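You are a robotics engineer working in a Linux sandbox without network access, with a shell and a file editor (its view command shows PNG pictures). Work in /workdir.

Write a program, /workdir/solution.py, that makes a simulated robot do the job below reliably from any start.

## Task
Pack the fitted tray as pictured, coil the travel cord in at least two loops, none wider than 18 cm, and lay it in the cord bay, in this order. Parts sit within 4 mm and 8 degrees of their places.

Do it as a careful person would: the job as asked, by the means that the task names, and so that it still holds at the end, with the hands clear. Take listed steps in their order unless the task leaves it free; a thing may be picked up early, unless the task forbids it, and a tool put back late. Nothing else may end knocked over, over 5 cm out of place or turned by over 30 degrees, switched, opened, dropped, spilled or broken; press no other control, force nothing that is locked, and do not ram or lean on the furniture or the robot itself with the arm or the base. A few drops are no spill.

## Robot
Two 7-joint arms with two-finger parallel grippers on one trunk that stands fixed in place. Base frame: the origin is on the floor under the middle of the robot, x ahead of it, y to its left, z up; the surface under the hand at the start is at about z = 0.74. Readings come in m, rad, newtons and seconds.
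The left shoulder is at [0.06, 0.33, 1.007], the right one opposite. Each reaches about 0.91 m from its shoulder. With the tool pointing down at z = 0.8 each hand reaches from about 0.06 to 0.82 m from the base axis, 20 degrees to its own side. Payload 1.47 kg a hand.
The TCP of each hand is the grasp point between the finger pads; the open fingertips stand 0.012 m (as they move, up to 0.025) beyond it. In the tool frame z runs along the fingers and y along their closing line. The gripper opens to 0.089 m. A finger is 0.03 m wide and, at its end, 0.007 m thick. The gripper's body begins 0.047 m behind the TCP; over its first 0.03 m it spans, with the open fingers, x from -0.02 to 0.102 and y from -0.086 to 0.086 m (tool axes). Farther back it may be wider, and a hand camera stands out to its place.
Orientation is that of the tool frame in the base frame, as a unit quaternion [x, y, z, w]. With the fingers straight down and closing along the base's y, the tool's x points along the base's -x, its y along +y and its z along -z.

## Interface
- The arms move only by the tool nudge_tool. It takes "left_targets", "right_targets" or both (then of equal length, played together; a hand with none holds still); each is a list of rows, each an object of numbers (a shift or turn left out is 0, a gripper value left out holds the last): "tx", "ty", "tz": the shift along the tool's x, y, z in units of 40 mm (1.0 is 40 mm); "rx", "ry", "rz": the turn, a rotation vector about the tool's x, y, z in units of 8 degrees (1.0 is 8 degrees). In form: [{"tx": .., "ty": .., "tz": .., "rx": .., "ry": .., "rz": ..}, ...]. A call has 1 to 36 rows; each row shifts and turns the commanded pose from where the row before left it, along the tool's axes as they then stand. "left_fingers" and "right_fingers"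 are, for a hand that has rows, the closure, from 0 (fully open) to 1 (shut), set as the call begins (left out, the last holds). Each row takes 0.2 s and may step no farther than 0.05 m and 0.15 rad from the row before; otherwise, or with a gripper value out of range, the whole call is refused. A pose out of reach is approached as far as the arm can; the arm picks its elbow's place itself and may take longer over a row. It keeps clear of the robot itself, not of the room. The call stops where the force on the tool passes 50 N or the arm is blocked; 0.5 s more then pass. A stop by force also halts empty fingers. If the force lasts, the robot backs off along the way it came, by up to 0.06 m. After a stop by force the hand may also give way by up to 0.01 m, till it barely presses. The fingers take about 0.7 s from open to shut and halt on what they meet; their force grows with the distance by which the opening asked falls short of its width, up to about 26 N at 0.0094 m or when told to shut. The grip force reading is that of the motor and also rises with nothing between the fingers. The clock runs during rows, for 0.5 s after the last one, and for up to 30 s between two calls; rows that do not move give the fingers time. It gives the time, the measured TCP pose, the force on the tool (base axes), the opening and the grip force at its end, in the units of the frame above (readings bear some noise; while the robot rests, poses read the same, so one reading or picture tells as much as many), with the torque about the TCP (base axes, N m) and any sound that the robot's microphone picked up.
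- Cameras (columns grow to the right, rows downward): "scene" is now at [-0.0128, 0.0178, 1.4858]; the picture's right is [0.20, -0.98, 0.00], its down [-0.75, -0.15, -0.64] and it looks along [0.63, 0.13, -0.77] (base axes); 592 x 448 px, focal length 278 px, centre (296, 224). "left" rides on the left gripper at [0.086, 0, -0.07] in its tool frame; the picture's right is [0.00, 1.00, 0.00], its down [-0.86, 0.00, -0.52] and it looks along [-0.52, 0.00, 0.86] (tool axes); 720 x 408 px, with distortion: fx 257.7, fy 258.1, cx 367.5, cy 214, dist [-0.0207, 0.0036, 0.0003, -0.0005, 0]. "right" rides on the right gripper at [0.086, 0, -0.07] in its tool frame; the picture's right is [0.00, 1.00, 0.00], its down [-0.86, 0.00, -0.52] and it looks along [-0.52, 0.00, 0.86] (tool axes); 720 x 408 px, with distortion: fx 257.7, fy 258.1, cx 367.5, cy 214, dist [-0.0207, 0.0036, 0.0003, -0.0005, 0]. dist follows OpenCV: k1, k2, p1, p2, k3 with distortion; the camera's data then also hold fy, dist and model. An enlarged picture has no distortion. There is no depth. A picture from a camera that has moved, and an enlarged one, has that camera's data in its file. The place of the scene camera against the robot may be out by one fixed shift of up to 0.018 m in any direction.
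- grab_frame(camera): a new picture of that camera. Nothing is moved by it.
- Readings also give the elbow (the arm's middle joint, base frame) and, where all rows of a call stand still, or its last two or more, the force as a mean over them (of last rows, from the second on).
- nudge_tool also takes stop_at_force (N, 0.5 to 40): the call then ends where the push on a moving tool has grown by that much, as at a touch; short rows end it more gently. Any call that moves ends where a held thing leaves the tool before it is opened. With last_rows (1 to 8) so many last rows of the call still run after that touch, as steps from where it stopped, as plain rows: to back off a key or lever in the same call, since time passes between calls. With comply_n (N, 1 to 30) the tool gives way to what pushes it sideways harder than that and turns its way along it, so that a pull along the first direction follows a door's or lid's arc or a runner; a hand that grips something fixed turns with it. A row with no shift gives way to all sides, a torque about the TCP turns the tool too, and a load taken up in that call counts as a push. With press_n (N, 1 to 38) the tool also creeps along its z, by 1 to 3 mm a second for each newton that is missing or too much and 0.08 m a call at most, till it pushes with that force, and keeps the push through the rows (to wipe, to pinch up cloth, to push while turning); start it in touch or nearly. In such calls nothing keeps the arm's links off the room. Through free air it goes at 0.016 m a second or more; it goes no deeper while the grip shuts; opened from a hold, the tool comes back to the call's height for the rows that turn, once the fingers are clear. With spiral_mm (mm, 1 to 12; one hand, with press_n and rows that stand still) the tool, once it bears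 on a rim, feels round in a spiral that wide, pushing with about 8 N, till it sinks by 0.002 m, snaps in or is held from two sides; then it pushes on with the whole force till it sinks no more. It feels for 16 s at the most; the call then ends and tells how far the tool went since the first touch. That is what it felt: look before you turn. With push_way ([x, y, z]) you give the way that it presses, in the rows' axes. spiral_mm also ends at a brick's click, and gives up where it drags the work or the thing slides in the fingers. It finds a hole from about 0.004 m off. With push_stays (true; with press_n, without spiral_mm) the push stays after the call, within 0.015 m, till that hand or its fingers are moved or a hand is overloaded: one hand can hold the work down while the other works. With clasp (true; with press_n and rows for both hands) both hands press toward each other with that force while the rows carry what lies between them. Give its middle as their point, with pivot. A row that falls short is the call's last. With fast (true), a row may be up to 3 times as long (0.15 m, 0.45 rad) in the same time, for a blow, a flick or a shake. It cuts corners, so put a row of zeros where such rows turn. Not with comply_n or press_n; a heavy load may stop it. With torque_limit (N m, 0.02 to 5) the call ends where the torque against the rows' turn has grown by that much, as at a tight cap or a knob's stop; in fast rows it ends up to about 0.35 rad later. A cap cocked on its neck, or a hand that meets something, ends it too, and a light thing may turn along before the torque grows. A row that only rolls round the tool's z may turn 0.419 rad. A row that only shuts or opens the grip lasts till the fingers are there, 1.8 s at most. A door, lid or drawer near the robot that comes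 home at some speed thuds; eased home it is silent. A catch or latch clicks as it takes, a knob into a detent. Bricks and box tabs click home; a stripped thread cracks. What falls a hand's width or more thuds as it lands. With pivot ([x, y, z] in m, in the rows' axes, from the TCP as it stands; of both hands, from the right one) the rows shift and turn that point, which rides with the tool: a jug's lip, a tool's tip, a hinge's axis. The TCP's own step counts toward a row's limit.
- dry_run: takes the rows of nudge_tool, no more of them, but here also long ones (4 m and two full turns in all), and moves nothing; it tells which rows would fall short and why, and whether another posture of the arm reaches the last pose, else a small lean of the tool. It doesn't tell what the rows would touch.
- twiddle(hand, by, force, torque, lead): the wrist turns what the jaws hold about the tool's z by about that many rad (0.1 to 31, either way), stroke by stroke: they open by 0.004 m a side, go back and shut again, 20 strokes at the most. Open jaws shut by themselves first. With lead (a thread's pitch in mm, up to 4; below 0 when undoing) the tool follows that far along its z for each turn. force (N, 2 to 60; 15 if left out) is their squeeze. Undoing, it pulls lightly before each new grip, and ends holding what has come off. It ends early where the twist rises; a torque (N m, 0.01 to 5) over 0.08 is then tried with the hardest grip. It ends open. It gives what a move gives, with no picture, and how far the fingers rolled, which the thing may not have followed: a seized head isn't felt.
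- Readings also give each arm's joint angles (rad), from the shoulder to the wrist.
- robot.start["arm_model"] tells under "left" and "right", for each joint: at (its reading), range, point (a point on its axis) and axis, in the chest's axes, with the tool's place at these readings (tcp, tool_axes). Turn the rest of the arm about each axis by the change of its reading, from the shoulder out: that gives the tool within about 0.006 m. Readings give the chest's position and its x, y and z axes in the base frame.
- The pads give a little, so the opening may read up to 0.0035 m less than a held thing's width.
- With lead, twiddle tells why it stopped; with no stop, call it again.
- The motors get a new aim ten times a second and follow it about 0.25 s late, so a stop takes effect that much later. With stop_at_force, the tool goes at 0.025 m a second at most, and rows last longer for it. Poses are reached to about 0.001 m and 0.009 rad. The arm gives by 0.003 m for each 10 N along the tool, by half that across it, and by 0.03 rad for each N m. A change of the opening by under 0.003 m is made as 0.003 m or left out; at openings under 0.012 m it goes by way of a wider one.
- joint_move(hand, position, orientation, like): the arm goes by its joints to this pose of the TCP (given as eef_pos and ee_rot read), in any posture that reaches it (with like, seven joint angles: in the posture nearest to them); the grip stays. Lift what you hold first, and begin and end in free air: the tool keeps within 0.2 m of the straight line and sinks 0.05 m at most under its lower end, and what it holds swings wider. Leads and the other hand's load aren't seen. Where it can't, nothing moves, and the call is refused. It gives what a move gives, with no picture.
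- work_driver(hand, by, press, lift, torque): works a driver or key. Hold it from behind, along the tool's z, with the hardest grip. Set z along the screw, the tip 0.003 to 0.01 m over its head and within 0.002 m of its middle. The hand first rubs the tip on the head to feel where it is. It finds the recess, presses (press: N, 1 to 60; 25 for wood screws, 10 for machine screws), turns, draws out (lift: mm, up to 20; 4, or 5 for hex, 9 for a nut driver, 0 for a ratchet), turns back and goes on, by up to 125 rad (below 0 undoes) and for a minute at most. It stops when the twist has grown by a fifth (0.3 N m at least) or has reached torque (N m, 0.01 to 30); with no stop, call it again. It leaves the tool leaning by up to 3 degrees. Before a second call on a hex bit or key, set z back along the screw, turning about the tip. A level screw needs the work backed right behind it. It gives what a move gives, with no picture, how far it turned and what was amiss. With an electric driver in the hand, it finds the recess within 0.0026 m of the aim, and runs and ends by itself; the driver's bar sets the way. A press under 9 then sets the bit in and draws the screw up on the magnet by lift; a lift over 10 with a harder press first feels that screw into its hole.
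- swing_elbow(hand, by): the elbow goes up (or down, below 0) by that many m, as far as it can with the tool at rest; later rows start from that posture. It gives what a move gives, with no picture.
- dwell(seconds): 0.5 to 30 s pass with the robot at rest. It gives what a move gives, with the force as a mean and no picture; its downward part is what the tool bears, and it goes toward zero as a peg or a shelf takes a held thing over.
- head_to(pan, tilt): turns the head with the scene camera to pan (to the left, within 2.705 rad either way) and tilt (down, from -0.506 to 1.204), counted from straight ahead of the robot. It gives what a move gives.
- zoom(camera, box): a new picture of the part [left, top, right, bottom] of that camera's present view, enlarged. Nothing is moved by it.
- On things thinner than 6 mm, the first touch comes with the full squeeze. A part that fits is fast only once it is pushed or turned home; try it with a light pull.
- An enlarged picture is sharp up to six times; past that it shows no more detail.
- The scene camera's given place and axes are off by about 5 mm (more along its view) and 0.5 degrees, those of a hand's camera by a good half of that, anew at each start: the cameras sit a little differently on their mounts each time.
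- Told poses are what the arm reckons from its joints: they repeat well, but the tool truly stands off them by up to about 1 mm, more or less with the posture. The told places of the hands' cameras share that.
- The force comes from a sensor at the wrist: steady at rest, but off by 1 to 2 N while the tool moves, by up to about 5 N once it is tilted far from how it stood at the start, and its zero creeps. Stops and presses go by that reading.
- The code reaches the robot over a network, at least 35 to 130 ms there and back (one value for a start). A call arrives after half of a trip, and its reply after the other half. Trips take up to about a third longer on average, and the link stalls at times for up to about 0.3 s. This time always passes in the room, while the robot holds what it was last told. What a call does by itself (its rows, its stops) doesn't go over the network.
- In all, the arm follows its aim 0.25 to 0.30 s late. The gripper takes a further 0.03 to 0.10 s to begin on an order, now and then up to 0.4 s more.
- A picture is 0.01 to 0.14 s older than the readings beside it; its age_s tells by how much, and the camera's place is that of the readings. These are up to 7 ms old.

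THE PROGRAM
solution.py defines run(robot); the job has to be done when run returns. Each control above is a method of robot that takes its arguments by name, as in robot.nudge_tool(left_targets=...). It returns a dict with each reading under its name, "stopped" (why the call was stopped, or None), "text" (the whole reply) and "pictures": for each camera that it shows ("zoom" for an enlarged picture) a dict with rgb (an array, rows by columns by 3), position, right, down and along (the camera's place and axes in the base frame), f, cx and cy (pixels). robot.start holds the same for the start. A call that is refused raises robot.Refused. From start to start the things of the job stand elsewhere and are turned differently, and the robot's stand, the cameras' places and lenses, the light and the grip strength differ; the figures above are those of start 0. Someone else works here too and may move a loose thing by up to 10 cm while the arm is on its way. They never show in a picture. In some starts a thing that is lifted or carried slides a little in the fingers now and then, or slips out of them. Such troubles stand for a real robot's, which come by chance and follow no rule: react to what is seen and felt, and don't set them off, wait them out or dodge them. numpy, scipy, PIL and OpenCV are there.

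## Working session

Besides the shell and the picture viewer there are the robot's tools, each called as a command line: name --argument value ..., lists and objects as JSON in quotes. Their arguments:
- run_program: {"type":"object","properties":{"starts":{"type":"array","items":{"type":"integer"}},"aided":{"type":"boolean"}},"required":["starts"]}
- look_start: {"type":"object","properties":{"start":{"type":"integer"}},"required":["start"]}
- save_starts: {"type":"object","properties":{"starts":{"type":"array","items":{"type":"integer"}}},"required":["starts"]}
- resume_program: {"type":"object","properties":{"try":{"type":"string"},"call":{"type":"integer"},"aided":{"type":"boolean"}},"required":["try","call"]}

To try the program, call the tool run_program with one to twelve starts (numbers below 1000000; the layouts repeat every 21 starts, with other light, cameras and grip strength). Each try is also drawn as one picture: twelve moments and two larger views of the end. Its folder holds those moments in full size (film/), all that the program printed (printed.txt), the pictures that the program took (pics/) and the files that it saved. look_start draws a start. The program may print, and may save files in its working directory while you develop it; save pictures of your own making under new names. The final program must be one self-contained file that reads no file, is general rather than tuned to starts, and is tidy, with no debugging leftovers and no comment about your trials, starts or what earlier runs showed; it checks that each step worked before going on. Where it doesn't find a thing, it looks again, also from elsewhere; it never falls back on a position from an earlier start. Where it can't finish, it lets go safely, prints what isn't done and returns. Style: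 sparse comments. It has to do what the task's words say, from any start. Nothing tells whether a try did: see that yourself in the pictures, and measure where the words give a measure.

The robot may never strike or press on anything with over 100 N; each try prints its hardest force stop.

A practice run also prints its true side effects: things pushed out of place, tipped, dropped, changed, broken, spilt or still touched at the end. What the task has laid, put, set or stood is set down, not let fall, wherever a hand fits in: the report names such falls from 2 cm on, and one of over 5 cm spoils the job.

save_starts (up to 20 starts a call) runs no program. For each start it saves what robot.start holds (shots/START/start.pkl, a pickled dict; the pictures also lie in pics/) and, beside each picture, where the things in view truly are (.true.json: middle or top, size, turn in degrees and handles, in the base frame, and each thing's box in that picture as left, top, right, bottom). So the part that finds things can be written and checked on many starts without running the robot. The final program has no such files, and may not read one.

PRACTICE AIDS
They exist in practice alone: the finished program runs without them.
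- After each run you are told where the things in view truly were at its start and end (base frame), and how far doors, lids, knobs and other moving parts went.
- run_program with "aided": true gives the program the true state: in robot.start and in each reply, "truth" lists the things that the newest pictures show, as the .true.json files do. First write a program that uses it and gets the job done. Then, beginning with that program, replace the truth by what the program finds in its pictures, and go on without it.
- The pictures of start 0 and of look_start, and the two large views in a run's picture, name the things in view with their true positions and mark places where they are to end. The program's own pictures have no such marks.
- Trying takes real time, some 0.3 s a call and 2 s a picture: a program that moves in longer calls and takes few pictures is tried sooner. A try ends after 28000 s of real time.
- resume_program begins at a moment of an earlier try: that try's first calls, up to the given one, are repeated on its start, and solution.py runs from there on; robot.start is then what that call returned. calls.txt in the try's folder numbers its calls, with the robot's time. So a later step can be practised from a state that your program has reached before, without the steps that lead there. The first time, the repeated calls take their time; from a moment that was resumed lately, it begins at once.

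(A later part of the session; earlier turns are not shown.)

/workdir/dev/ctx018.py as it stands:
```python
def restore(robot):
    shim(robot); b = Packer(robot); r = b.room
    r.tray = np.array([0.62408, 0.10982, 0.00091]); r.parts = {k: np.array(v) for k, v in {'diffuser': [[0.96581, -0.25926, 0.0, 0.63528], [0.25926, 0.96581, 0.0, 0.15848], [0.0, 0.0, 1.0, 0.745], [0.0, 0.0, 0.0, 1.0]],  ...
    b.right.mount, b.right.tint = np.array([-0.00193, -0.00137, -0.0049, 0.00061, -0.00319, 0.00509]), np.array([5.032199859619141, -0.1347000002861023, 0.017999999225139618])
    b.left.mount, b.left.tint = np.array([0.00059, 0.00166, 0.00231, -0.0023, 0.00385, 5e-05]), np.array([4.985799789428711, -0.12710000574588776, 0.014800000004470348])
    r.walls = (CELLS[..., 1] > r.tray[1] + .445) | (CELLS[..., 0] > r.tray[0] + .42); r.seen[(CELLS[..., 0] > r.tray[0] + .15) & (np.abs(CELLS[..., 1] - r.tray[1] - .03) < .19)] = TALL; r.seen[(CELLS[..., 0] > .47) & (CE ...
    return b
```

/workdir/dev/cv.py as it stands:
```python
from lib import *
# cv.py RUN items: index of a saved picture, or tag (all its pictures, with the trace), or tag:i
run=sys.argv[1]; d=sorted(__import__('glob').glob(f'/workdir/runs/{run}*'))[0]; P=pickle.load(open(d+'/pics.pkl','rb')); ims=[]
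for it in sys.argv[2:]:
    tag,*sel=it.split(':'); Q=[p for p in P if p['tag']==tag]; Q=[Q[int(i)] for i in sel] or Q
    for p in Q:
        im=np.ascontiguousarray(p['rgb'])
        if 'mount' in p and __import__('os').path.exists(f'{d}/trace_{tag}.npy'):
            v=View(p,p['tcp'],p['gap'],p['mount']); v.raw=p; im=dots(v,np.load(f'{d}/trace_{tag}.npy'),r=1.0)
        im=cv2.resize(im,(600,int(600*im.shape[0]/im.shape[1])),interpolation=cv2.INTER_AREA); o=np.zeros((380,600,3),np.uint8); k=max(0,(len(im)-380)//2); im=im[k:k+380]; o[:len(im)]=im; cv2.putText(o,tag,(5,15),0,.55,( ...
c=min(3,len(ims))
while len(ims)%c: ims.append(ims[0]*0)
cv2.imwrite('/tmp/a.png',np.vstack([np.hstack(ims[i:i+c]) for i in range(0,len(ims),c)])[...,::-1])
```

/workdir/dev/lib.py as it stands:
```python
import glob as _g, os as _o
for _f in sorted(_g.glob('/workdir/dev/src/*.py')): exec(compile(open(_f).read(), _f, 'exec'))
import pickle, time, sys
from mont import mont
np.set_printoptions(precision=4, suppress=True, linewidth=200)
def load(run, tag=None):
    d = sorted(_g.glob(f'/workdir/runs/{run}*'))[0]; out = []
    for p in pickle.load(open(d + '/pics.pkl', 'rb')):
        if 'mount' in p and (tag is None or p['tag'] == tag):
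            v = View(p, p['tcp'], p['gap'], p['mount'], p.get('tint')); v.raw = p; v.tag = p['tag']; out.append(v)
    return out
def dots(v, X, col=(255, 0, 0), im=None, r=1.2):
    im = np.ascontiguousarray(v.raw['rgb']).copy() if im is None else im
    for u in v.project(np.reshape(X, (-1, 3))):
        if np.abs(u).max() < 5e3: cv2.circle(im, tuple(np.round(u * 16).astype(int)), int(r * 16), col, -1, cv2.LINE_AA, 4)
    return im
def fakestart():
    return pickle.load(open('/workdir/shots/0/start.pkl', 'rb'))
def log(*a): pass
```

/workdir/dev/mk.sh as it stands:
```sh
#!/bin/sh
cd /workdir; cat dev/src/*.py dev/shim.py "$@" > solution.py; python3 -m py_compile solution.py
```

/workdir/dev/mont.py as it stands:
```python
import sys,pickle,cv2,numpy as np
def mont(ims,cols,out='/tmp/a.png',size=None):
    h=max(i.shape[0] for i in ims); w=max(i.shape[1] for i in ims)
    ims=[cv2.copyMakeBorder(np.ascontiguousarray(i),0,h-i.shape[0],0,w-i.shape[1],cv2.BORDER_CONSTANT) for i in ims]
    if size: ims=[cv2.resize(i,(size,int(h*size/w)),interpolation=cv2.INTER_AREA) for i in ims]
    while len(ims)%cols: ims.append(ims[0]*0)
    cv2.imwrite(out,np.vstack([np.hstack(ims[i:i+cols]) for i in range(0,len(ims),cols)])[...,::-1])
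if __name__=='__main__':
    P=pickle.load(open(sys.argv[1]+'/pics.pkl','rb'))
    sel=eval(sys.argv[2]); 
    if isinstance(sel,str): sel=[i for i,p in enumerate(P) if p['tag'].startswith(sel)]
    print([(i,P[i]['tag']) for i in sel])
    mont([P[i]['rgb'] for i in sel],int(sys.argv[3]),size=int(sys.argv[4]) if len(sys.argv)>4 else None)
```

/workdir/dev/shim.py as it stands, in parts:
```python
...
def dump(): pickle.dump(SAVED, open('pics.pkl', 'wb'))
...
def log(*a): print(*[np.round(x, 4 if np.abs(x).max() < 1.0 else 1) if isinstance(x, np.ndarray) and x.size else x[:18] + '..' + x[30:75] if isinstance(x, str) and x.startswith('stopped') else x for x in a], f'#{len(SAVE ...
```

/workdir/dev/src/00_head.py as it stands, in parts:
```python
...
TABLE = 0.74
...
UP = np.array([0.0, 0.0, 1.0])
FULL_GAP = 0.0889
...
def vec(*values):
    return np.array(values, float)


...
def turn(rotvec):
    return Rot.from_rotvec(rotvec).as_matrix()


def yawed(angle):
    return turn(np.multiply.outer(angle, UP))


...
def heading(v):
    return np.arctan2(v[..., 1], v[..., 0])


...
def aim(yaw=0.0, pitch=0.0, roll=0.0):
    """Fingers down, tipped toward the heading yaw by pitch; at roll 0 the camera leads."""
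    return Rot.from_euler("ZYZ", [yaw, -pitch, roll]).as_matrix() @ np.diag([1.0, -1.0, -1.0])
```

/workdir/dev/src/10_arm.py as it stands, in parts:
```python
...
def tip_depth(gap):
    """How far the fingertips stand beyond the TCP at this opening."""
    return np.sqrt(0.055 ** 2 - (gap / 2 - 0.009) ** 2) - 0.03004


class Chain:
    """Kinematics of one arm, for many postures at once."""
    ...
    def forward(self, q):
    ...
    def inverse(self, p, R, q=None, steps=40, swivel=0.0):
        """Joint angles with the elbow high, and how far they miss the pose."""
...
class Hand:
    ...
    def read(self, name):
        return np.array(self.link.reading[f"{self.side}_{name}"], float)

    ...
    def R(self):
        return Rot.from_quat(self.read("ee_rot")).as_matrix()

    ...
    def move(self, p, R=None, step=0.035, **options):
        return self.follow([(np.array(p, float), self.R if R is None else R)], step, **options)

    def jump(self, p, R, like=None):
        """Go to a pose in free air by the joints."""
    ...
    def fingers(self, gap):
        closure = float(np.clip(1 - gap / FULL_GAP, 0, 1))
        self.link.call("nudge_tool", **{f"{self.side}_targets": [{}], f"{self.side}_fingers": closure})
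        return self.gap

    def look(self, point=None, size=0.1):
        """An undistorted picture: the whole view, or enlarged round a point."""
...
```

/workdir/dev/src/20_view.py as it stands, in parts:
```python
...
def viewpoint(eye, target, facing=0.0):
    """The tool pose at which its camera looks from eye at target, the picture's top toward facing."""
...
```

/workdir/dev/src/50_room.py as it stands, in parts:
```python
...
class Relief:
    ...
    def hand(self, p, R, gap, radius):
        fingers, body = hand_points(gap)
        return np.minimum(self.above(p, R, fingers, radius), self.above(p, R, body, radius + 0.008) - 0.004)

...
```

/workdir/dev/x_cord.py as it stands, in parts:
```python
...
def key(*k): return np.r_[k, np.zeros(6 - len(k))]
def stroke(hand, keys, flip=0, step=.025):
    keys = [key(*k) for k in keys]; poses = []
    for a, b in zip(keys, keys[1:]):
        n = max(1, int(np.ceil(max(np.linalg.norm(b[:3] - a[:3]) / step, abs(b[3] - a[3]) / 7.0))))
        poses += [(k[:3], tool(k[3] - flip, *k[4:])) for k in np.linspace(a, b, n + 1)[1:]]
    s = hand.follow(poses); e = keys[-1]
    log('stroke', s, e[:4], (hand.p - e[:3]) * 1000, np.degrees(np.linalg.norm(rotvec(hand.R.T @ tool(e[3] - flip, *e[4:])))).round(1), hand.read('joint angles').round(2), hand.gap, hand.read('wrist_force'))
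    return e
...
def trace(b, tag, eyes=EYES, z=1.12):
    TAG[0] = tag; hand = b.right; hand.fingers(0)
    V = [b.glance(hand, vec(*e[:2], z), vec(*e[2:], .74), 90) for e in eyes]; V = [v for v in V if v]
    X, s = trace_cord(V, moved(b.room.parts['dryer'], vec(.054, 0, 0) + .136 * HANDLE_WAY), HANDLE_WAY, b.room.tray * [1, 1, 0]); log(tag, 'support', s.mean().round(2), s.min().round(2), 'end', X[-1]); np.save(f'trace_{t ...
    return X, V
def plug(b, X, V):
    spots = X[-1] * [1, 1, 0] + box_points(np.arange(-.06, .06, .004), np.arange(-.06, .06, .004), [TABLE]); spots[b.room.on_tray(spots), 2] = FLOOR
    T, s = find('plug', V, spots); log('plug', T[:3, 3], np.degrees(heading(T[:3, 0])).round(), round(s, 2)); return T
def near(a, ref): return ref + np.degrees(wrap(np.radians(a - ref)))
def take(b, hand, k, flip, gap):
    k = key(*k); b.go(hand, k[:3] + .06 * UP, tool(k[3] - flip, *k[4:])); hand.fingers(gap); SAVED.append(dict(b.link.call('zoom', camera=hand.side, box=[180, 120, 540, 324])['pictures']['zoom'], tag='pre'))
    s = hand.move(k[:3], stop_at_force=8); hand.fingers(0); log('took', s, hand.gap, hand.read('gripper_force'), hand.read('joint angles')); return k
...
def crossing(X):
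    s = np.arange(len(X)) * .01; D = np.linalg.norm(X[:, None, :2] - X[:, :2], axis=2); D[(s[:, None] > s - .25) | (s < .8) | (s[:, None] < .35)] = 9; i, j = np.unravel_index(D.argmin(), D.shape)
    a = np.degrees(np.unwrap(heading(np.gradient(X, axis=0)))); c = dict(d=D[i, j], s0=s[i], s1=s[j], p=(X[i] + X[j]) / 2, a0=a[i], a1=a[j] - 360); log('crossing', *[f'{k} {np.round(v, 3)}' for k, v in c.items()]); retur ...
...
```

View /tmp/a.png

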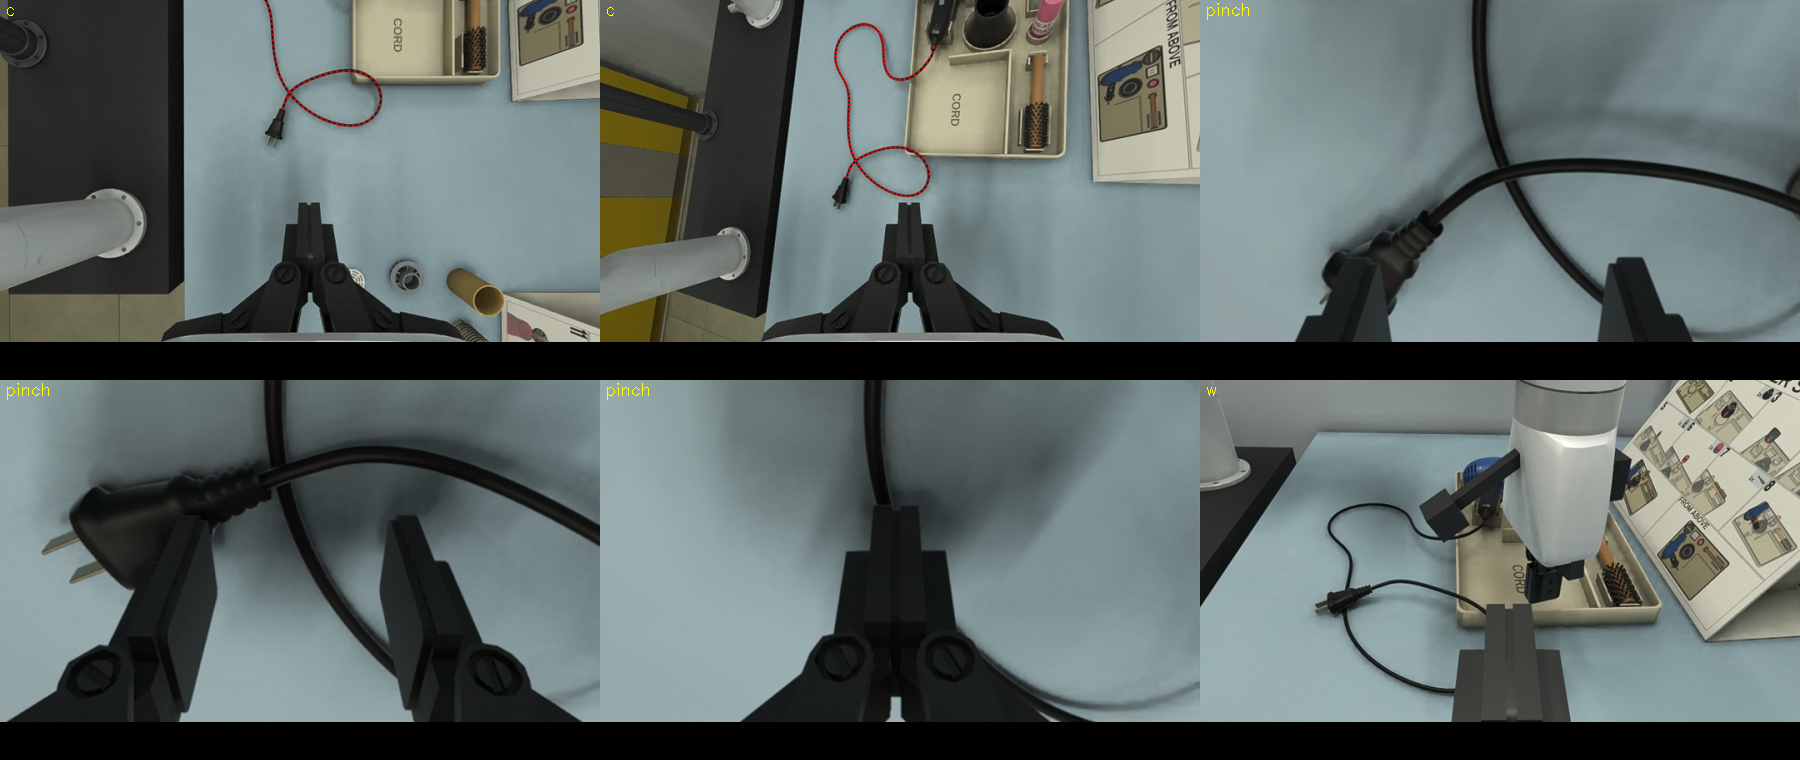

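```bash
cd /workdir && cat dev/t_flip.py dev/e_flip.py dev/e_win.py dev/t_sw.py; cat runs/015_start0/printed.txt | head -30; cat runs/021_start1/log.txt; tail -25 runs/021_start1/calls.txt | cut -c1-150
```

```text
from lib import *
run=sys.argv[1]; d=sorted(__import__('glob').glob(f'/workdir/runs/{run}*'))[0]; P=pickle.load(open(d+'/pics.pkl','rb')); ims=[p['rgb'] for p in P if 'mount' not in p]
for tag in sys.argv[2].split(','):
    X=np.load(f'{d}/trace_{tag}.npy'); V=load(run,tag); ims+=[dots(v,X) for v in V[1::2]]
mont([cv2.resize(i,(720,int(720*i.shape[0]/i.shape[1])))[:440] for i in ims],3,size=520)
TRAYC = vec(.625, .11, 0)
def tool(h, lx=0, ly=0): return turn(np.radians([ly, -lx, 0])) @ aim(np.radians(h))
def stroke(hand, keys, step=.025):
    poses = []
    for a, b in zip(keys, keys[1:]):
        n = max(1, int(np.ceil(max(np.linalg.norm(b[:3] - a[:3]) / step, abs(b[3] - a[3]) / 7.4))))
        poses += [(k[:3], tool(*k[3:])) for k in np.linspace(a, b, n + 1)[1:]]
    s = hand.follow(poses); print('stroke', s, hand.p - keys[-1][:3], np.degrees(np.linalg.norm(rotvec(hand.R.T @ tool(*keys[-1][3:])))).round(1), hand.read('joint angles').round(2), hand.gap, hand.read('wrist_force'), hand.read('gripper_force'))
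def survey(hand, tag, eyes=((.42, -.25, .42, -.25), (.62, -.05, .52, -.02), (.35, -.05, .42, 0), (.45, .1, .45, .13))):
    TAG[0] = tag; V = []
    for e in eyes:
        hand.jump(*viewpoint(vec(*e[:2], 1.12), vec(*e[2:], .74), 1.57)); V.append(hand.look())
    X, s = trace_cord(V, TRAYC + vec(-.084, .002, .781), vec(-.196, -.98, 0), TRAYC); print(tag, 'support', s.mean().round(2), s.min().round(2)); np.save(f'trace_{tag}.npy', X); hand.jump(vec(.35, -.35, 1.0), aim(0))
    return X
def run(robot):
    shim(robot); link = Link(robot); L, R = Hand(link, 'left'), Hand(link, 'right'); L.mount, R.mount = CAL0['left'], CAL0['right']
    def tr(): print([(t['name'], t.get('centre', t.get('top'))) for t in robot.grab_frame(camera='scene')['truth'] if 'bay' in t['name'] or 'tray' in t['name']])
    try:
        robot.head_to(pan=0.1, tilt=0.87)
        L.jump(vec(.42, .36, 1.1), aim(0)); R.fingers(0)
        X = survey(R, 'a')
        n = 31; p = X[n]; h = np.degrees(heading(X[n + 2] - X[n - 2])); h = (h + 360) % 360 - 360; print('grip', p, h)
        k = vec(p[0], p[1], TABLE + .0255, max(h, -180), 0, 0)
        L.jump(k[:3] + .08 * UP, tool(k[3])); L.fingers(.04); stroke(L, [k + vec(0, 0, .08, 0, 0, 0), k]); print(L.fingers(0), L.read('gripper_force'))
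        mid = vec(.591, .003, .934, 14, 0, 0); up = k + (mid - k) * [.15, .15, 0, .1, 0, 0]; up[2] += .08
        keys = [k, up, mid, vec(.64, -.04, .85, 120, -16, -15), vec(.654, .03, .788, 55, -16, -15)]
        for i in range(4):
            stroke(L, keys[i:i + 2]); link.call('dwell', seconds=.5); r = robot.zoom(camera='scene', box=[150, 130, 450, 357])['pictures']['zoom']; SAVED.append(dict(r, tag=f's{i}')); tr()
        L.fingers(.016); tr(); L.move(L.p - .09 * L.R[:, 2]); tr(); L.move(L.p + .1 * UP); L.jump(vec(.42, .36, 1.1), aim(0))
        X = survey(R, 'b')
    finally: dump()
def tool(h, lx=0, ly=0): return turn(np.radians([ly, -lx, 0])) @ aim(np.radians(h))
def stroke(hand, keys, step=.025):
    poses = []
    for a, b in zip(keys, keys[1:]):
        n = max(1, int(np.ceil(max(np.linalg.norm(b[:3] - a[:3]) / step, abs(b[3] - a[3]) / 7.4))))
        poses += [(k[:3], tool(*k[3:])) for k in np.linspace(a, b, n + 1)[1:]]
    s = hand.follow(poses); print(keys[-1][:4], s, (hand.p - keys[-1][:3]).round(3), np.degrees(np.linalg.norm(rotvec(hand.R.T @ tool(*keys[-1][3:])))).round(1), hand.read('joint angles').round(2), hand.read('elbow').round(2))
def run(robot):
    shim(robot); link = Link(robot); L, R = Hand(link, 'left'), Hand(link, 'right')
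    L.jump(vec(.42, .36, 1.1), aim(0))
    K = np.array([(.33,-.10,.95,-110),(.48,-.12,.95,-60),(.60,-.11,.95,10),(.67,-.03,.95,80),(.64,.04,.95,150),(.57,.07,.92,210),(.55,.06,.92,230),(.535,.04,.92,250),(.535,.02,.92,270),(.535,.0,.92,290)])
    K = np.c_[K, np.zeros((len(K), 2))]
    R.jump(K[0,:3], tool(K[0,3]))
    for i in range(len(K) - 1): stroke(R, K[i:i + 2])
    K = np.array([(.45,-.2,.95,-110),(.45,-.2,.95,-150),(.45,-.2,.95,-170),(.45,-.2,.95,-190),(.45,-.2,.95,-210)]); K = np.c_[K, np.zeros((len(K), 2))]
    R.jump(K[0,:3], tool(K[0,3]))
    for i in range(len(K) - 1): stroke(R, K[i:i + 2])
    for by in (-.05, -.05, -.05):
        r = robot.swing_elbow(hand='right', by=by); print(r['right_joint angles'], r['right_elbow'])
from lib import *
st=fakestart(); L=Chain(st,'left')
def tool(h, lx=0, ly=0): return turn(np.radians([ly, -lx, 0])) @ aim(np.radians(h))
for p,h in (((.39,-.10,.765),-200),((.555,-.045,.776),120),((.605,-.095,.776),120),((.44,-.15,.765),-200)):
    for sw in (-1.5,-1,-.5,0,.5,1,1.5):
        q,m=L.inverse(vec(*p),tool(h),steps=120,swivel=sw); J=L.forward(q)[2][0]; s=np.sign(q[0,6]); lim=h-np.degrees(s*3.0-q[0,6])*(1 if h<0 and s>0 or h>0 and s<0 else -1)
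        print(p,sw,q[0].round(2),m.round(4),'elbow',J[3].round(2),'theta limit',round(lim+180))
[  0.48  -0.12   0.95 -60.  ] None [ 0.    -0.001 -0.001] 0.5 [ 0.58  0.02 -0.12  2.07  0.    1.06  1.51] [ 0.11 -0.3   1.3 ]
[ 0.6  -0.11  0.95 10.  ] None [0.    0.001 0.001] 0.5 [ 0.47  0.4  -0.1   1.57  0.04  1.18  0.18] [ 0.21 -0.26  1.26]
[ 0.67 -0.03  0.95 80.  ] None [ 0.    -0.001  0.001] 0.3 [ 0.4   0.85  0.12  0.85 -0.09  1.45 -0.9 ] [ 0.29 -0.22  1.16]
[  0.64   0.04   0.95 150.  ] None [ 0.001 -0.     0.001] 0.4 [ 0.45  0.94  0.3   0.71 -0.25  1.52 -1.96] [ 0.29 -0.2   1.14]
[  0.57   0.07   0.92 210.  ] None [0. 0. 0.] 0.4 [ 0.34  0.73  0.52  1.23 -0.35  1.27 -2.83] [ 0.27 -0.23  1.2 ]
[  0.55   0.06   0.92 230.  ] None [-0.001  0.    -0.001] 0.3 [ 0.13  0.72  0.79  1.36 -0.52  1.27 -3.05] [ 0.27 -0.26  1.2 ]
[  0.535   0.04    0.92  250.   ] None [0.002 0.    0.001] 0.9 [-0.17  1.4   1.81  1.42 -1.43  1.82 -3.06] [ 0.35 -0.33  1.07]
[  0.535   0.02    0.92  270.   ] None [0.001 0.02  0.001] 20.5 [-0.14  1.49  1.91  1.42 -1.53  1.92 -3.06] [ 0.36 -0.32  1.05]
[  0.535   0.      0.92  290.   ] None [0.001 0.04  0.001] 40.6 [-0.14  1.49  1.91  1.42 -1.53  1.92 -3.06] [ 0.36 -0.32  1.05]
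[   0.45   -0.2     0.95 -150.  ] None [-0.  0. -0.] 0.4 [ 0.21 -0.18  0.11  2.28  0.03  1.03  2.92] [ 0.06 -0.32  1.31]
[   0.45   -0.2     0.95 -170.  ] None [ 0.  0. -0.] 0.1 [-0.71 -0.31  0.96  2.27  0.29  1.07  3.05] [ 0.04 -0.26  1.29]
[   0.45   -0.2     0.95 -190.  ] None [0. 0. 0.] 0.4 [-1.15 -0.74  1.23  2.23  0.72  1.29  3.06] [ 0.03 -0.14  1.24]
[   0.45   -0.2     0.95 -210.  ] None [-0.  0. -0.] 0.2 [-1.51 -1.49  1.09  2.16  1.22  1.92  3.06] [ 0.09 -0.04  1.06]
[-1.632, -1.689, 0.983, 2.143, 1.337, 2.124, 3.004] [0.122, -0.039, 1.001]
[-1.77, -1.862, 0.857, 2.135, 1.447, 2.325, 2.967] [0.156, -0.0529, 0.9561]
[-1.943, -2.021, 0.689, 2.131, 1.574, 2.531, 2.955] [0.193, -0.08, 0.916]
c support 0.69 0.53 end [ 0.3767 -0.1239  0.7556] #4
crossing d 0.002 s0 0.68 s1 1.07 p [ 0.391 -0.097  0.752] a0 -52.312 a1 -131.276 #4
q [[ 0.   0.6  1.   1.9 -0.6  1.  -3. ]] [0.] #4
pinched stopped in row 3 (..the force on the tool changed by as much as w 0.0 20.0 [ 0.1  0.7  0.9  1.9 -0.7  0.9 -2.9] [ 0.   0.3 -0.6] #7
stroke None [ 0.6 -0.1  0.9 15. ] [-0.3  0.7 -0.5] 0.4 [ 0.5  1.   0.6  0.8 -0.5  1.4 -2. ] 0.0 [ 0.2  0.4 -0.2] #7
stroke None [  0.6   0.    0.9 152. ] [ 0.9 -0.4  0.7] 0.3 [ 0.3  0.7  0.2  1.2 -0.   1.4  0. ] 0.0 [ 0.1  0.4 -0.4] #8
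stroke None [  0.5  -0.    0.9 142. ] [0.  0.1 0.1] 0.3 [ 0.3  0.4  0.3  1.7  0.1  1.3 -0.1] 0.0 [ 0.   0.5 -0.3] #9
stroke None [  0.6   0.    0.9 280. ] [ 0.   0.  -0.2] 0.5 [ 0.6  0.4 -0.1  1.6  0.1  1.2  2.2] 0.0 [ 0.3  0.1 -0.2] #10
stroke None [  0.5   0.1   0.8 334. ] [-1.1  0.5  0.6] 0.3 [ 1.   0.4 -0.4  2.   0.3  0.8  3.1] 0.0 [-0.4  0.2 -0.7] #11
stroke None [  0.6  -0.    0.8 334. ] [ 0.3  0.3 -0.5] 0.3 [ 1.   0.8 -0.4  1.5  0.4  1.   3.1] 0.0 [0.1 0.3 0. ] #12
370 631.4 s nudge_tool
371 631.5 s zoom
372 635.4 s nudge_tool
373 635.5 s zoom
374 636.5 s nudge_tool
375 637.7 s nudge_tool
376 637.7 s zoom
377 642.1 s nudge_tool
378 642.1 s zoom
379 646.8 s nudge_tool
380 646.8 s zoom
381 649.0 s nudge_tool
382 649.0 s zoom
383 653.7 s nudge_tool
384 653.7 s zoom
385 656.0 s nudge_tool
386 656.1 s zoom
387 658.1 s nudge_tool
388 658.2 s zoom
389 659.2 s nudge_tool
390 660.2 s nudge_tool
391 660.2 s zoom
392 662.5 s nudge_tool
393 663.7 s nudge_tool
394 663.7 s zoom
```

```bash
cd /workdir
cat > dev/t_wf.py <<'E'
from lib import *
st=fakestart(); C=Chain(st,'right')
def tool(h, lx=0, ly=0): return turn(np.radians([ly, -lx, 0])) @ aim(np.radians(h))
print(C.low,C.high)
for p,th in (((.39,-.10,.765),-95),((.39,-.10,.85),-95),((.44,-.17,.9),-50),((.33,-.15,.765),-110)):
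  for s5 in (1,-1):
    for sw in (-.8,-.4,.4,.8):
        q0,_=C.inverse(vec(*p),tool(th)); q0=q0[0].copy(); q0[4]=s5*2.9; q0[5]*=-1
        q,m=C.inverse(vec(*p),tool(th-180),q0,steps=150,swivel=sw); J=C.forward(q)[2][0]
        if m[0]<.001: print(p,th,sw,q[0].round(2),'elbow',J[3].round(2),'wrist',J[5].round(2))
print()
for p,th in (((.58,-.14,.87),45),((.6,.03,.94),150),((.55,-.05,.78),360)):
    q,m=C.inverse(vec(*p),tool(th-180)); print(p,th,q[0].round(2),m)
E
python3 dev/t_wf.py
```

```text
[-3.0543 -2.0246 -3.0543 -0.0524 -3.0543 -1.6581 -3.0543] [3.0543 2.0595 3.0543 3.1591 3.0543 3.1067 3.0543]
(0.39, -0.1, 0.765) -95 0.4 [ 0.32  0.59  0.4   1.9   2.8  -0.71  2.58] elbow [ 0.25 -0.25  1.22] wrist [ 0.44 -0.04  1.01]
(0.39, -0.1, 0.765) -95 0.8 [ 0.04  0.7   0.8   1.95  2.44 -0.8   2.9 ] elbow [ 0.27 -0.28  1.21] wrist [ 0.41 -0.03  1.01]
(0.39, -0.1, 0.765) -95 -0.8 [ 1.17  0.7  -0.8   1.95 -2.44 -0.8   1.64] elbow [ 0.18 -0.14  1.21] wrist [ 0.47 -0.1   1.01]
(0.39, -0.1, 0.765) -95 -0.4 [ 0.89  0.59 -0.4   1.9  -2.8  -0.71  1.95] elbow [ 0.2  -0.18  1.22] wrist [ 0.46 -0.08  1.01]
(0.39, -0.1, 0.85) -95 0.4 [ 0.3   0.43  0.4   1.86  2.93 -0.89  2.46] elbow [ 0.21 -0.26  1.25] wrist [ 0.44 -0.05  1.1 ]
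(0.39, -0.1, 0.85) -95 0.8 [ 0.02  0.52  0.8   1.88  2.68 -0.94  2.69] elbow [ 0.24 -0.29  1.24] wrist [ 0.43 -0.03  1.1 ]
(0.39, -0.1, 0.85) -95 -0.8 [ 1.2   0.52 -0.8   1.88 -2.68 -0.94  1.85] elbow [ 0.16 -0.18  1.24] wrist [ 0.46 -0.09  1.1 ]
(0.39, -0.1, 0.85) -95 -0.4 [ 0.91  0.43 -0.4   1.86 -2.93 -0.89  2.07] elbow [ 0.18 -0.21  1.25] wrist [ 0.46 -0.07  1.1 ]
(0.44, -0.17, 0.9) -50 0.4 [ 0.09  0.4   0.4   1.75  2.96 -1.03  1.43] elbow [ 0.22 -0.29  1.26] wrist [ 0.5  -0.13  1.15]
(0.44, -0.17, 0.9) -50 0.8 [-0.19  0.48  0.8   1.77  2.76 -1.06  1.62] elbow [ 0.23 -0.32  1.25] wrist [ 0.5  -0.12  1.15]
(0.44, -0.17, 0.9) -50 -0.8 [ 0.98  0.48 -0.8   1.77 -2.76 -1.06  0.92] elbow [ 0.18 -0.21  1.25] wrist [ 0.52 -0.17  1.15]
(0.44, -0.17, 0.9) -50 -0.4 [ 0.7   0.4  -0.4   1.75 -2.96 -1.03  1.11] elbow [ 0.19 -0.24  1.26] wrist [ 0.51 -0.15  1.15]
(0.33, -0.15, 0.765) -110 0.4 [ 0.27  0.39  0.4   2.23  2.87 -0.57  2.8 ] elbow [ 0.2  -0.27  1.26] wrist [ 0.38 -0.09  1.01]
(0.33, -0.15, 0.765) -110 -0.8 [ 1.21  0.47 -0.8   2.26 -2.56 -0.62  1.9 ] elbow [ 0.15 -0.19  1.25] wrist [ 0.41 -0.15  1.01]
(0.33, -0.15, 0.765) -110 -0.4 [ 0.9   0.39 -0.4   2.23 -2.87 -0.57  2.22] elbow [ 0.17 -0.22  1.26] wrist [ 0.4  -0.13  1.01]

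(0.58, -0.14, 0.87) 45 [ 0.35  0.38 -0.    1.84  0.    0.93  2.71] [0.]
(0.6, 0.03, 0.94) 150 [ 0.59  0.67 -0.    1.18  0.    1.3   1.11] [0.]
(0.55, -0.05, 0.78) 360 [ 0.52  0.56 -0.    1.84  0.    0.74 -2.62] [0.]
```

```bash
cd /workdir && cat >> dev/x_cord.py <<'E'
def flipped(hand, p, R):
    q, _ = hand.chain.inverse(p, R @ yawed(np.pi)); q[0, 4], q[0, 5] = 2.9, -q[0, 5]
    q, m = hand.chain.inverse(p, R, q, 100, 0.35); log('flipped', q, m); return q[0]
def pinch2(b, c, gap=.05, z=.765):
    H = b.right; th = (c['a0'] + c['a1']) / 2; k = key(*c['p'][:2], z, th); R = tool(th - 180)
    H.jump(k[:3] + .2 * UP, R, flipped(H, k[:3] + .2 * UP, R)); log('q', H.read('joint angles')); H.fingers(gap); H.move(k[:3] + .06 * UP, R); log('q', H.read('joint angles')); TAG[0] = 'pinch'; H.look(c['p'], .12)
    s = H.move(k[:3], R, stop_at_force=8); H.look(c['p'], .1); H.fingers(.03); H.look(c['p'], .1); H.fingers(.015); H.look(c['p'], .1); H.fingers(0); H.look(c['p'], .1)
    log('pinched', s, (H.p - k[:3]) * 1000, H.gap, H.read('gripper_force'), H.read('joint angles'), H.read('wrist_force')); return k
def ease(hand, gaps=(.029, .033, .04, .05, .065)):
    for g in gaps: hand.fingers(g)
    hand.move(hand.p + .025 * UP, step=.004); hand.move(hand.p + .05 * UP)
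def watchl(b, tag, size=.42):
    TAG[0] = tag; b.left.look(vec(.54, -.04, .8), size)
E
cat > dev/e_p3.py <<'E'
NEAR = ((.42, -.25, .42, -.25), (.62, -.15, .5, -.12), (.33, -.15, .42, -.1), (.45, .1, .45, .13))
def run(robot):
    b = restore(robot); R, L = b.right, b.left
    try:
        X, V = trace(b, 'c', NEAR); c = crossing(X); T = plug(b, X, V); h = near(np.degrees(heading(T[:3, 0])), 250)
        k = take(b, R, (*(T[:3, 3] - .006 * T[:3, 0])[:2], .766, h), 180, .045)
        k = stroke(R, [k, k + key(0, 0, .012), k + key(-.015, -.055, .012, 12), k + key(-.015, -.055, 0.0005, 12)], 180); ease(R)
        X, V = trace(b, 'd', NEAR); c = crossing(X); T = plug(b, X, V)
        L.jump(*viewpoint(vec(.45, .33, 1.1), vec(.54, -.04, .8), -1.3))
        k = pinch2(b, c); watchl(b, 'w')
        k = stroke(R, [k, k + key(0, 0, .04), (.42, -.19, .88, -85)], 180); watchl(b, 'w')
        k = key(.52, -.17, .90, 75); R.jump(k[:3], tool(k[3] - 180)); log('unflipped', R.read('joint angles'), R.gap); watchl(b, 'w')
        for keys in ([(.604, .029, .938, 152, -8, -2)], [(.479, -.002, .91, 142, -15, -4)], [(.56, .049, .921, 280, -4, 0)], [(.483, .056, .821, 345, -3, -1)], [(.555, -.045, .776, 355, -2.6, -1.3)]):
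            k = stroke(R, [k, *keys], 180, .02); watchl(b, 'w')
        R.fingers(.012); R.fingers(.02); watchl(b, 'w'); R.move(R.p - .04 * R.R[:, 2], step=.005); R.move(R.p + .12 * UP); watchl(b, 'w')
        trace(b, 'e', ((.56, -.08, .586, .012), (.5, .05, .586, .012), (.66, .0, .586, .012), (.55, .1, .586, .012)), 1.0)
    except Trouble as t: print('gave up', t)
    finally: dump()
E
sh dev/mk.sh dev/ctx018.py dev/x_cord.py dev/e_p3.py; tail -3 runs/020_start1/calls.txt
```

```text
355 602.4 s zoom
356 608.0 s dwell
357 608.1 s zoom
```

resume_program --try "020_start1" --call 357 --aided true

```text
start 1: the program ran to its end; ended at 675 s after 49 calls; force stops 0; side effects: ds cord is still touched; picture: runs/022_start1/film.png
truly, at the start (base frame, m): blue travel dryer middle [0.731, 0.453, 0.761], turned -92.0 degrees; diffuser bowl middle [0.622, -0.186, 0.768], turned -131.0 degrees; styling nozzle middle [0.857, -0.168, 0.767], turned 81.0 degrees; plug adapter middle [0.474, -0.304, 0.76], turned -165.0 degrees; heat spray middle [0.68, -0.355, 0.775], turned -170.0 degrees; round brush middle [0.755, -0.218, 0.755], turned -90.0 degrees; heat spray cap middle [0.633, -0.273, 0.752], turned 91.0 degrees; travel cord middle [0.511, 0.257, 0.743]; cord bay top [0.586, 0.012, 0.745], turned -90.0 degrees; motor carrier middle [0.6, -0.43, 0.752], turned -90.0 degrees; lint filter middle [0.5, -0.44, 0.749], turned -90.0 degrees; fitted tray middle [0.625, 0.11, 0.762], turned -90.0 degrees; mica sleeve middle [0.7, -0.44, 0.771], turned -90.0 degrees; travel dryer plug middle [0.464, -0.223, 0.748], turned -180.0 degrees; fan rotor middle [0.6, -0.53, 0.753], turned -90.0 degrees; filter cap middle [0.5, -0.53, 0.752], turned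 -90.0 degrees
truly, at the end (base frame, m): blue travel dryer middle [0.595, 0.197, 0.781], turned -89.0 degrees; diffuser bowl middle [0.635, 0.159, 0.773], turned -116.0 degrees; styling nozzle middle [0.716, 0.26, 0.772], turned 90.0 degrees; plug adapter middle [0.715, 0.194, 0.765], turned -90.0 degrees; heat spray middle [0.715, 0.138, 0.78], turned -112.0 degrees; round brush middle [0.712, 0.013, 0.761], turned -90.0 degrees; heat spray cap middle [0.715, 0.138, 0.807], turned 120.0 degrees; travel cord middle [0.402, -0.014, 0.768]; cord bay top [0.586, 0.012, 0.745], turned -90.0 degrees; travel dryer plug middle [0.429, -0.283, 0.795], turned -111.0 degrees; lint filter middle [0.5, -0.44, 0.749], turned -90.0 degrees; motor carrier middle [0.6, -0.43, 0.752], turned -90.0 degrees; fitted tray middle [0.625, 0.11, 0.762], turned -90.0 degrees; filter cap middle [0.5, -0.53, 0.752], turned -90.0 degrees; mica sleeve middle [0.7, -0.44, 0.771], turned -90.0 degrees; fan rotor middle [0.6, -0.53, 0.753], turned -90.0 degrees
gave up joint_move was refused: it found no way there; nothing moved
```

```bash
cd /workdir && cat runs/022_start1/log.txt; python3 dev/cv.py 022 d:1 pinch:0:1:2:3:4 w
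```

```text
c support 0.69 0.48 end [ 0.3755 -0.1268  0.7567] #4
crossing d 0.004 s0 0.68 s1 1.07 p [ 0.391 -0.099  0.751] a0 -49.734 a1 -128.698 #4
plug [ 0.3642 -0.1568  0.749 ] -109.0 0.43 #4
took None 0.0261 28.2 [ 0.5  0.1  0.1  2.7 -0.   0.4 -0.7] #5
stroke None [  0.4  -0.2   0.8 262.9] [ 0.0667 -0.1007  0.4   ] 0.3 [ 0.4 -0.   0.   2.8 -0.   0.4 -1. ] 0.0261 [0.4 0.2 0.6] #5
d support 0.68 0.57 end [ 0.3525 -0.1727  0.7483] #9
crossing d 0.006 s0 0.7 s1 1.02 p [ 0.4   -0.115  0.743] a0 -44.577 a1 -154.489 #9
plug [ 0.3429 -0.2062  0.749 ] -107.0 0.71 #9
flipped [[ 0.3  0.3  0.4  1.7  3.  -1.2  2.4]] [0.0051] #9
q [ 0.3  0.3  0.4  1.7  3.  -1.2  2.4] #9
q [ 0.3  0.5  0.3  1.9  3.  -0.8  2.5] #9
pinched None [2.7 0.5 4.2] 0.0043 27.7 [ 0.4  0.6  0.3  1.9  2.9 -0.7  2.5] [ 3.  -0.4  8.6] #14
stroke None [  0.4  -0.2   0.9 -85. ] [-0.8  1.  -3.1] 0.7 [-0.   0.4  0.5  1.9  2.9 -1.   2.1] 0.0041 [ 0.2  0.2 -0.2] #15
```

View /tmp/a.png

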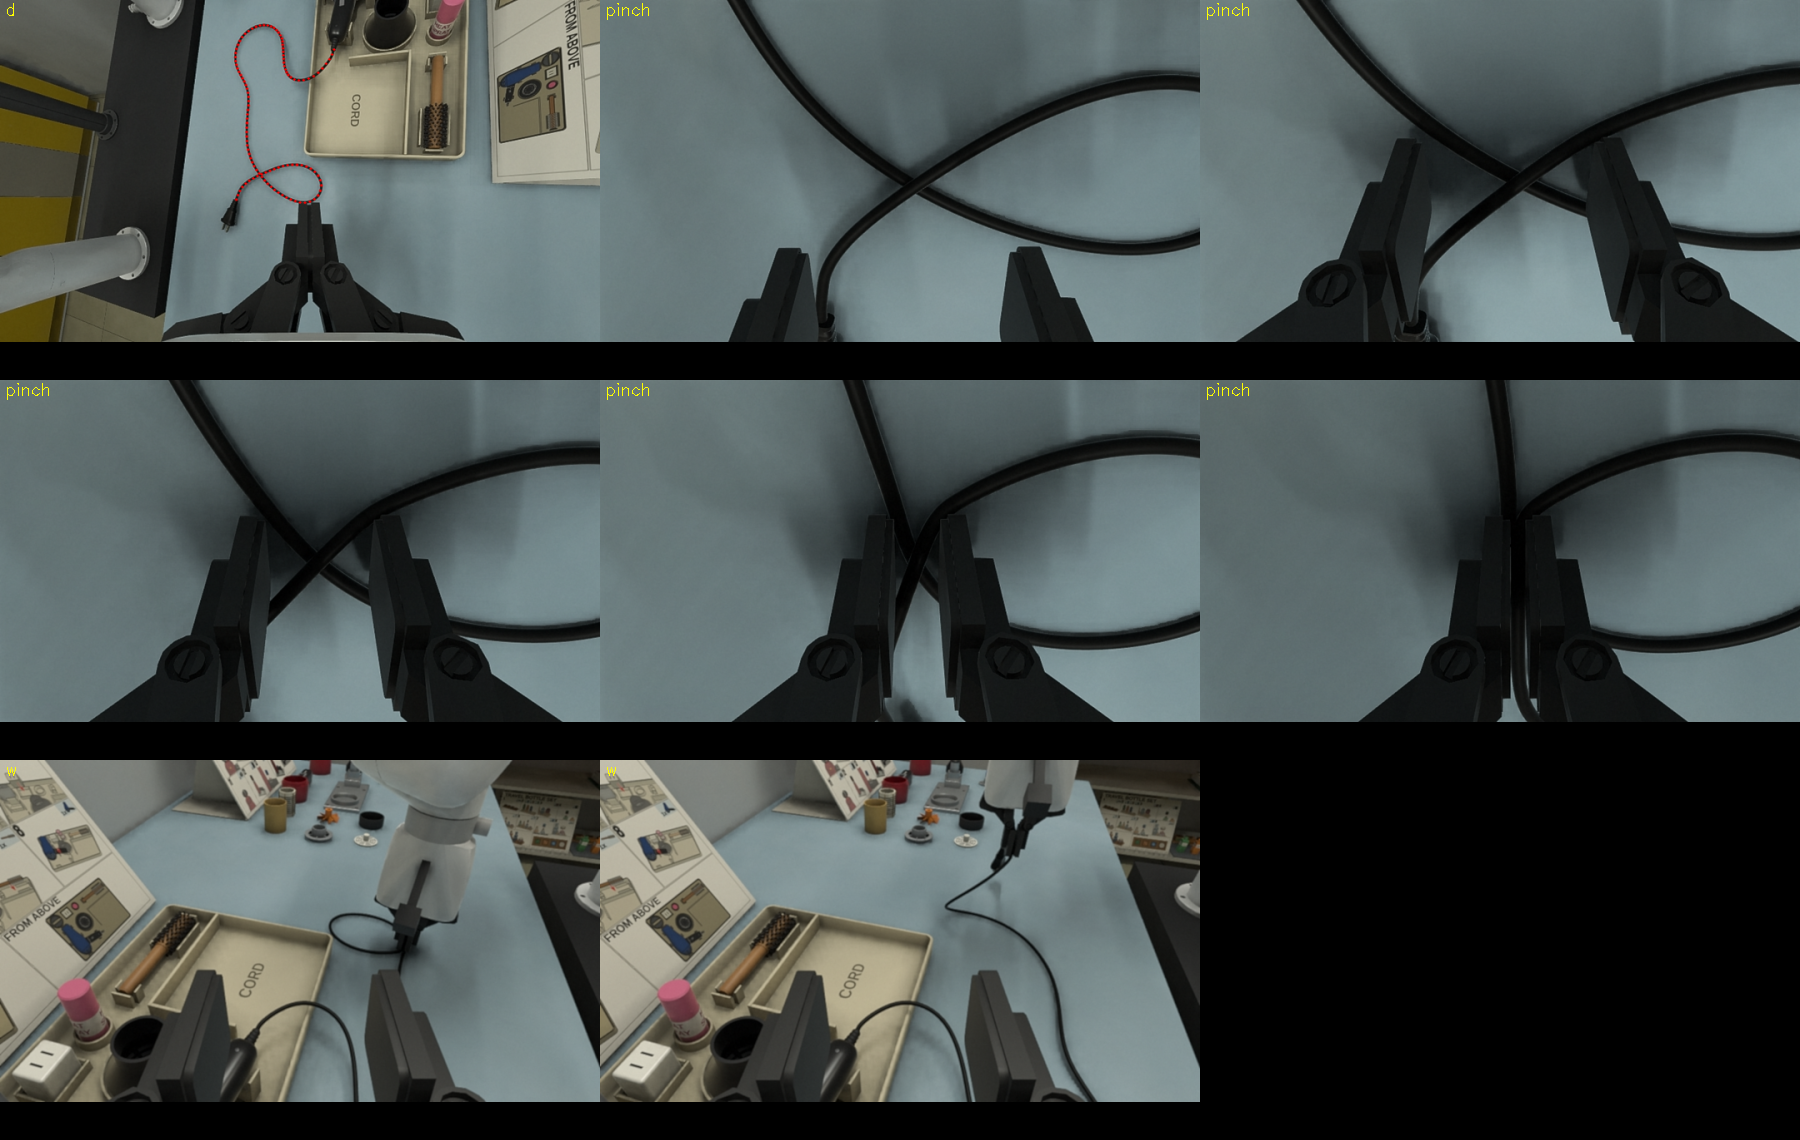

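```bash
cd /workdir
cat >> dev/x_cord.py <<'E'
def pinch2(b, c, gaps=(.072, .062, .053, .044, .034, .024, .014, .0)):
    H = b.right; th = (c['a0'] + c['a1']) / 2; k = key(*c['p'][:2], TABLE + tip_depth(gaps[0]), th); R = tool(th - 180)
    H.jump(k[:3] + .16 * UP, R, flipped(H, k[:3] + .16 * UP, R)); H.fingers(gaps[0]); H.move(k[:3] + .03 * UP, R); TAG[0] = 'pinch'; H.look(c['p'], .12)
    H.move(k[:3] + .008 * UP, R); s = H.move(k[:3] - .004 * UP, R, step=.001, stop_at_force=3); H.look(c['p'], .1); log('touch', s, (H.p - k[:3]) * 1000, H.gap, H.read('wrist_force')); z0 = H.p[2] - tip_depth(H.gap)
    for g in gaps[1:]:
        H.move(vec(*k[:2], z0 + tip_depth(max(g, .005)) + .0002), R, right_fingers=1 - g / FULL_GAP); log(g, H.gap, (H.p[2] - tip_depth(H.gap) - TABLE) * 1000, H.read('wrist_force'))
        if g in (.044, .014, 0): H.look(c['p'], .1)
    H.fingers(0); k[2] = H.p[2]
    log('pinched', H.gap, H.read('gripper_force'), H.read('joint angles'), H.read('wrist_force')); return k
def unflip(H, p, R, parts=(.25, .65, 1)):
    q0 = H.read('joint angles'); q1 = H.chain.inverse(p, R)[0][0]; p0 = H.p
    for u in parts:
        q = q0 + u * (q1 - q0)
        for _ in range(10):
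            t, Q, points, axes = H.chain.forward(q); J = np.cross(axes[0], t[0] - points[0])[[0, 1, 3]].T
            q[[0, 1, 3]] += np.linalg.solve(J, p0 + u * (p - p0) - t[0])
        H.jump(t[0], Q[0], q); log('unflip', q, H.read('joint angles'), H.p, np.degrees(np.arccos(-H.R[2, 2])).round(), H.gap)
E
cat > dev/e_p3.py <<'E'
NEAR = ((.42, -.25, .42, -.25), (.62, -.15, .5, -.12), (.33, -.15, .42, -.1), (.45, .1, .45, .13))
def run(robot):
    b = restore(robot); R, L = b.right, b.left
    try:
        X, V = trace(b, 'd', NEAR); c = crossing(X)
        L.jump(*viewpoint(vec(.45, .33, 1.1), vec(.54, -.04, .8), -1.3))
        k = pinch2(b, c)
        k = stroke(R, [k, k + key(0, 0, .04)], 180); TAG[0] = 'pinch'; R.look(); k = stroke(R, [k, (.42, -.19, .88, -85)], 180); watchl(b, 'w')
        k = key(.52, -.17, .90, 75); unflip(R, k[:3], tool(k[3] - 180)); watchl(b, 'w')
        for keys in ([(.604, .029, .938, 152, -8, -2)], [(.479, -.002, .91, 142, -15, -4)], [(.56, .049, .921, 280, -4, 0)], [(.483, .056, .821, 355, -3, -1)], [(.555, -.045, .776, 380, -2.6, -1.3)]):
            k = stroke(R, [k, *keys], 180, .02); watchl(b, 'w')
        R.fingers(.012); R.fingers(.02); R.move(R.p - .04 * R.R[:, 2], step=.005); R.move(R.p + .12 * UP); watchl(b, 'w')
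        trace(b, 'e', ((.56, -.08, .586, .012), (.5, .05, .586, .012), (.66, .0, .586, .012), (.55, .1, .586, .012)), 1.0)
    except Trouble as t: print('gave up', t)
    finally: dump()
E
sh dev/mk.sh dev/ctx018.py dev/x_cord.py dev/e_p3.py; sed -n '375,398p' runs/022_start1/calls.txt | tr '\n' ';'
```

```text
375 635.1 s nudge_tool;376 636.1 s nudge_tool;377 637.1 s nudge_tool;378 638.1 s nudge_tool;379 640.1 s nudge_tool;380 641.1 s nudge_tool;381 642.3 s nudge_tool;382 644.2 s joint_move;383 644.3 s zoom;384 646.2 s joint_move;385 646.3 s zoom;386 648.8 s joint_move;387 648.9 s zoom;388 651.5 s joint_move;389 651.6 s zoom;390 657.4 s joint_move;391 663.2 s joint_move;392 664.4 s nudge_tool;393 666.0 s nudge_tool;394 666.1 s zoom;395 669.1 s nudge_tool;396 669.1 s zoom;397 670.4 s nudge_tool;398 670.4 s zoom;
```

resume_program --try "022_start1" --call 380 --aided true

```text
start 1: the program ran to its end; ended at 682 s after 34 calls; force stops 0; side effects: ds cord is still touched; picture: runs/023_start1/film.png
truly, at the start (base frame, m): blue travel dryer middle [0.731, 0.453, 0.761], turned -92.0 degrees; diffuser bowl middle [0.622, -0.186, 0.768], turned -131.0 degrees; styling nozzle middle [0.857, -0.168, 0.767], turned 81.0 degrees; plug adapter middle [0.474, -0.304, 0.76], turned -165.0 degrees; heat spray middle [0.68, -0.355, 0.775], turned -170.0 degrees; round brush middle [0.755, -0.218, 0.755], turned -90.0 degrees; heat spray cap middle [0.633, -0.273, 0.752], turned 91.0 degrees; travel cord middle [0.511, 0.257, 0.743]; cord bay top [0.586, 0.012, 0.745], turned -90.0 degrees; motor carrier middle [0.6, -0.43, 0.752], turned -90.0 degrees; lint filter middle [0.5, -0.44, 0.749], turned -90.0 degrees; fitted tray middle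 [0.625, 0.11, 0.762], turned -90.0 degrees; mica sleeve middle [0.7, -0.44, 0.771], turned -90.0 degrees; travel dryer plug middle [0.464, -0.223, 0.748], turned -180.0 degrees; fan rotor middle [0.6, -0.53, 0.753], turned -90.0 degrees; filter cap middle [0.5, -0.53, 0.752], turned -90.0 degrees
truly, at the end (base frame, m): blue travel dryer middle [0.595, 0.197, 0.781], turned -89.0 degrees; diffuser bowl middle [0.635, 0.159, 0.773], turned -116.0 degrees; styling nozzle middle [0.716, 0.26, 0.772], turned 90.0 degrees; plug adapter middle [0.715, 0.194, 0.765], turned -90.0 degrees; heat spray middle [0.715, 0.138, 0.78], turned -112.0 degrees; round brush middle [0.712, 0.013, 0.761], turned -90.0 degrees; heat spray cap middle [0.715, 0.138, 0.807], turned 120.0 degrees; travel cord middle [0.423, -0.059, 0.797]; cord bay top [0.586, 0.012, 0.745], turned -90.0 degrees; travel dryer plug middle [0.532, -0.223, 0.839], turned -80.0 degrees; lint filter middle [0.5, -0.44, 0.749], turned -90.0 degrees; motor carrier middle [0.6, -0.43, 0.752], turned -90.0 degrees; fitted tray middle [0.625, 0.11, 0.762], turned -90.0 degrees; filter cap middle [0.5, -0.53, 0.752], turned -90.0 degrees; mica sleeve middle [0.7, -0.44, 0.771], turned -90.0 degrees; fan rotor middle [0.6, -0.53, 0.753], turned -90.0 degrees
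gave up joint_move was refused: it found no way there; nothing moved
```

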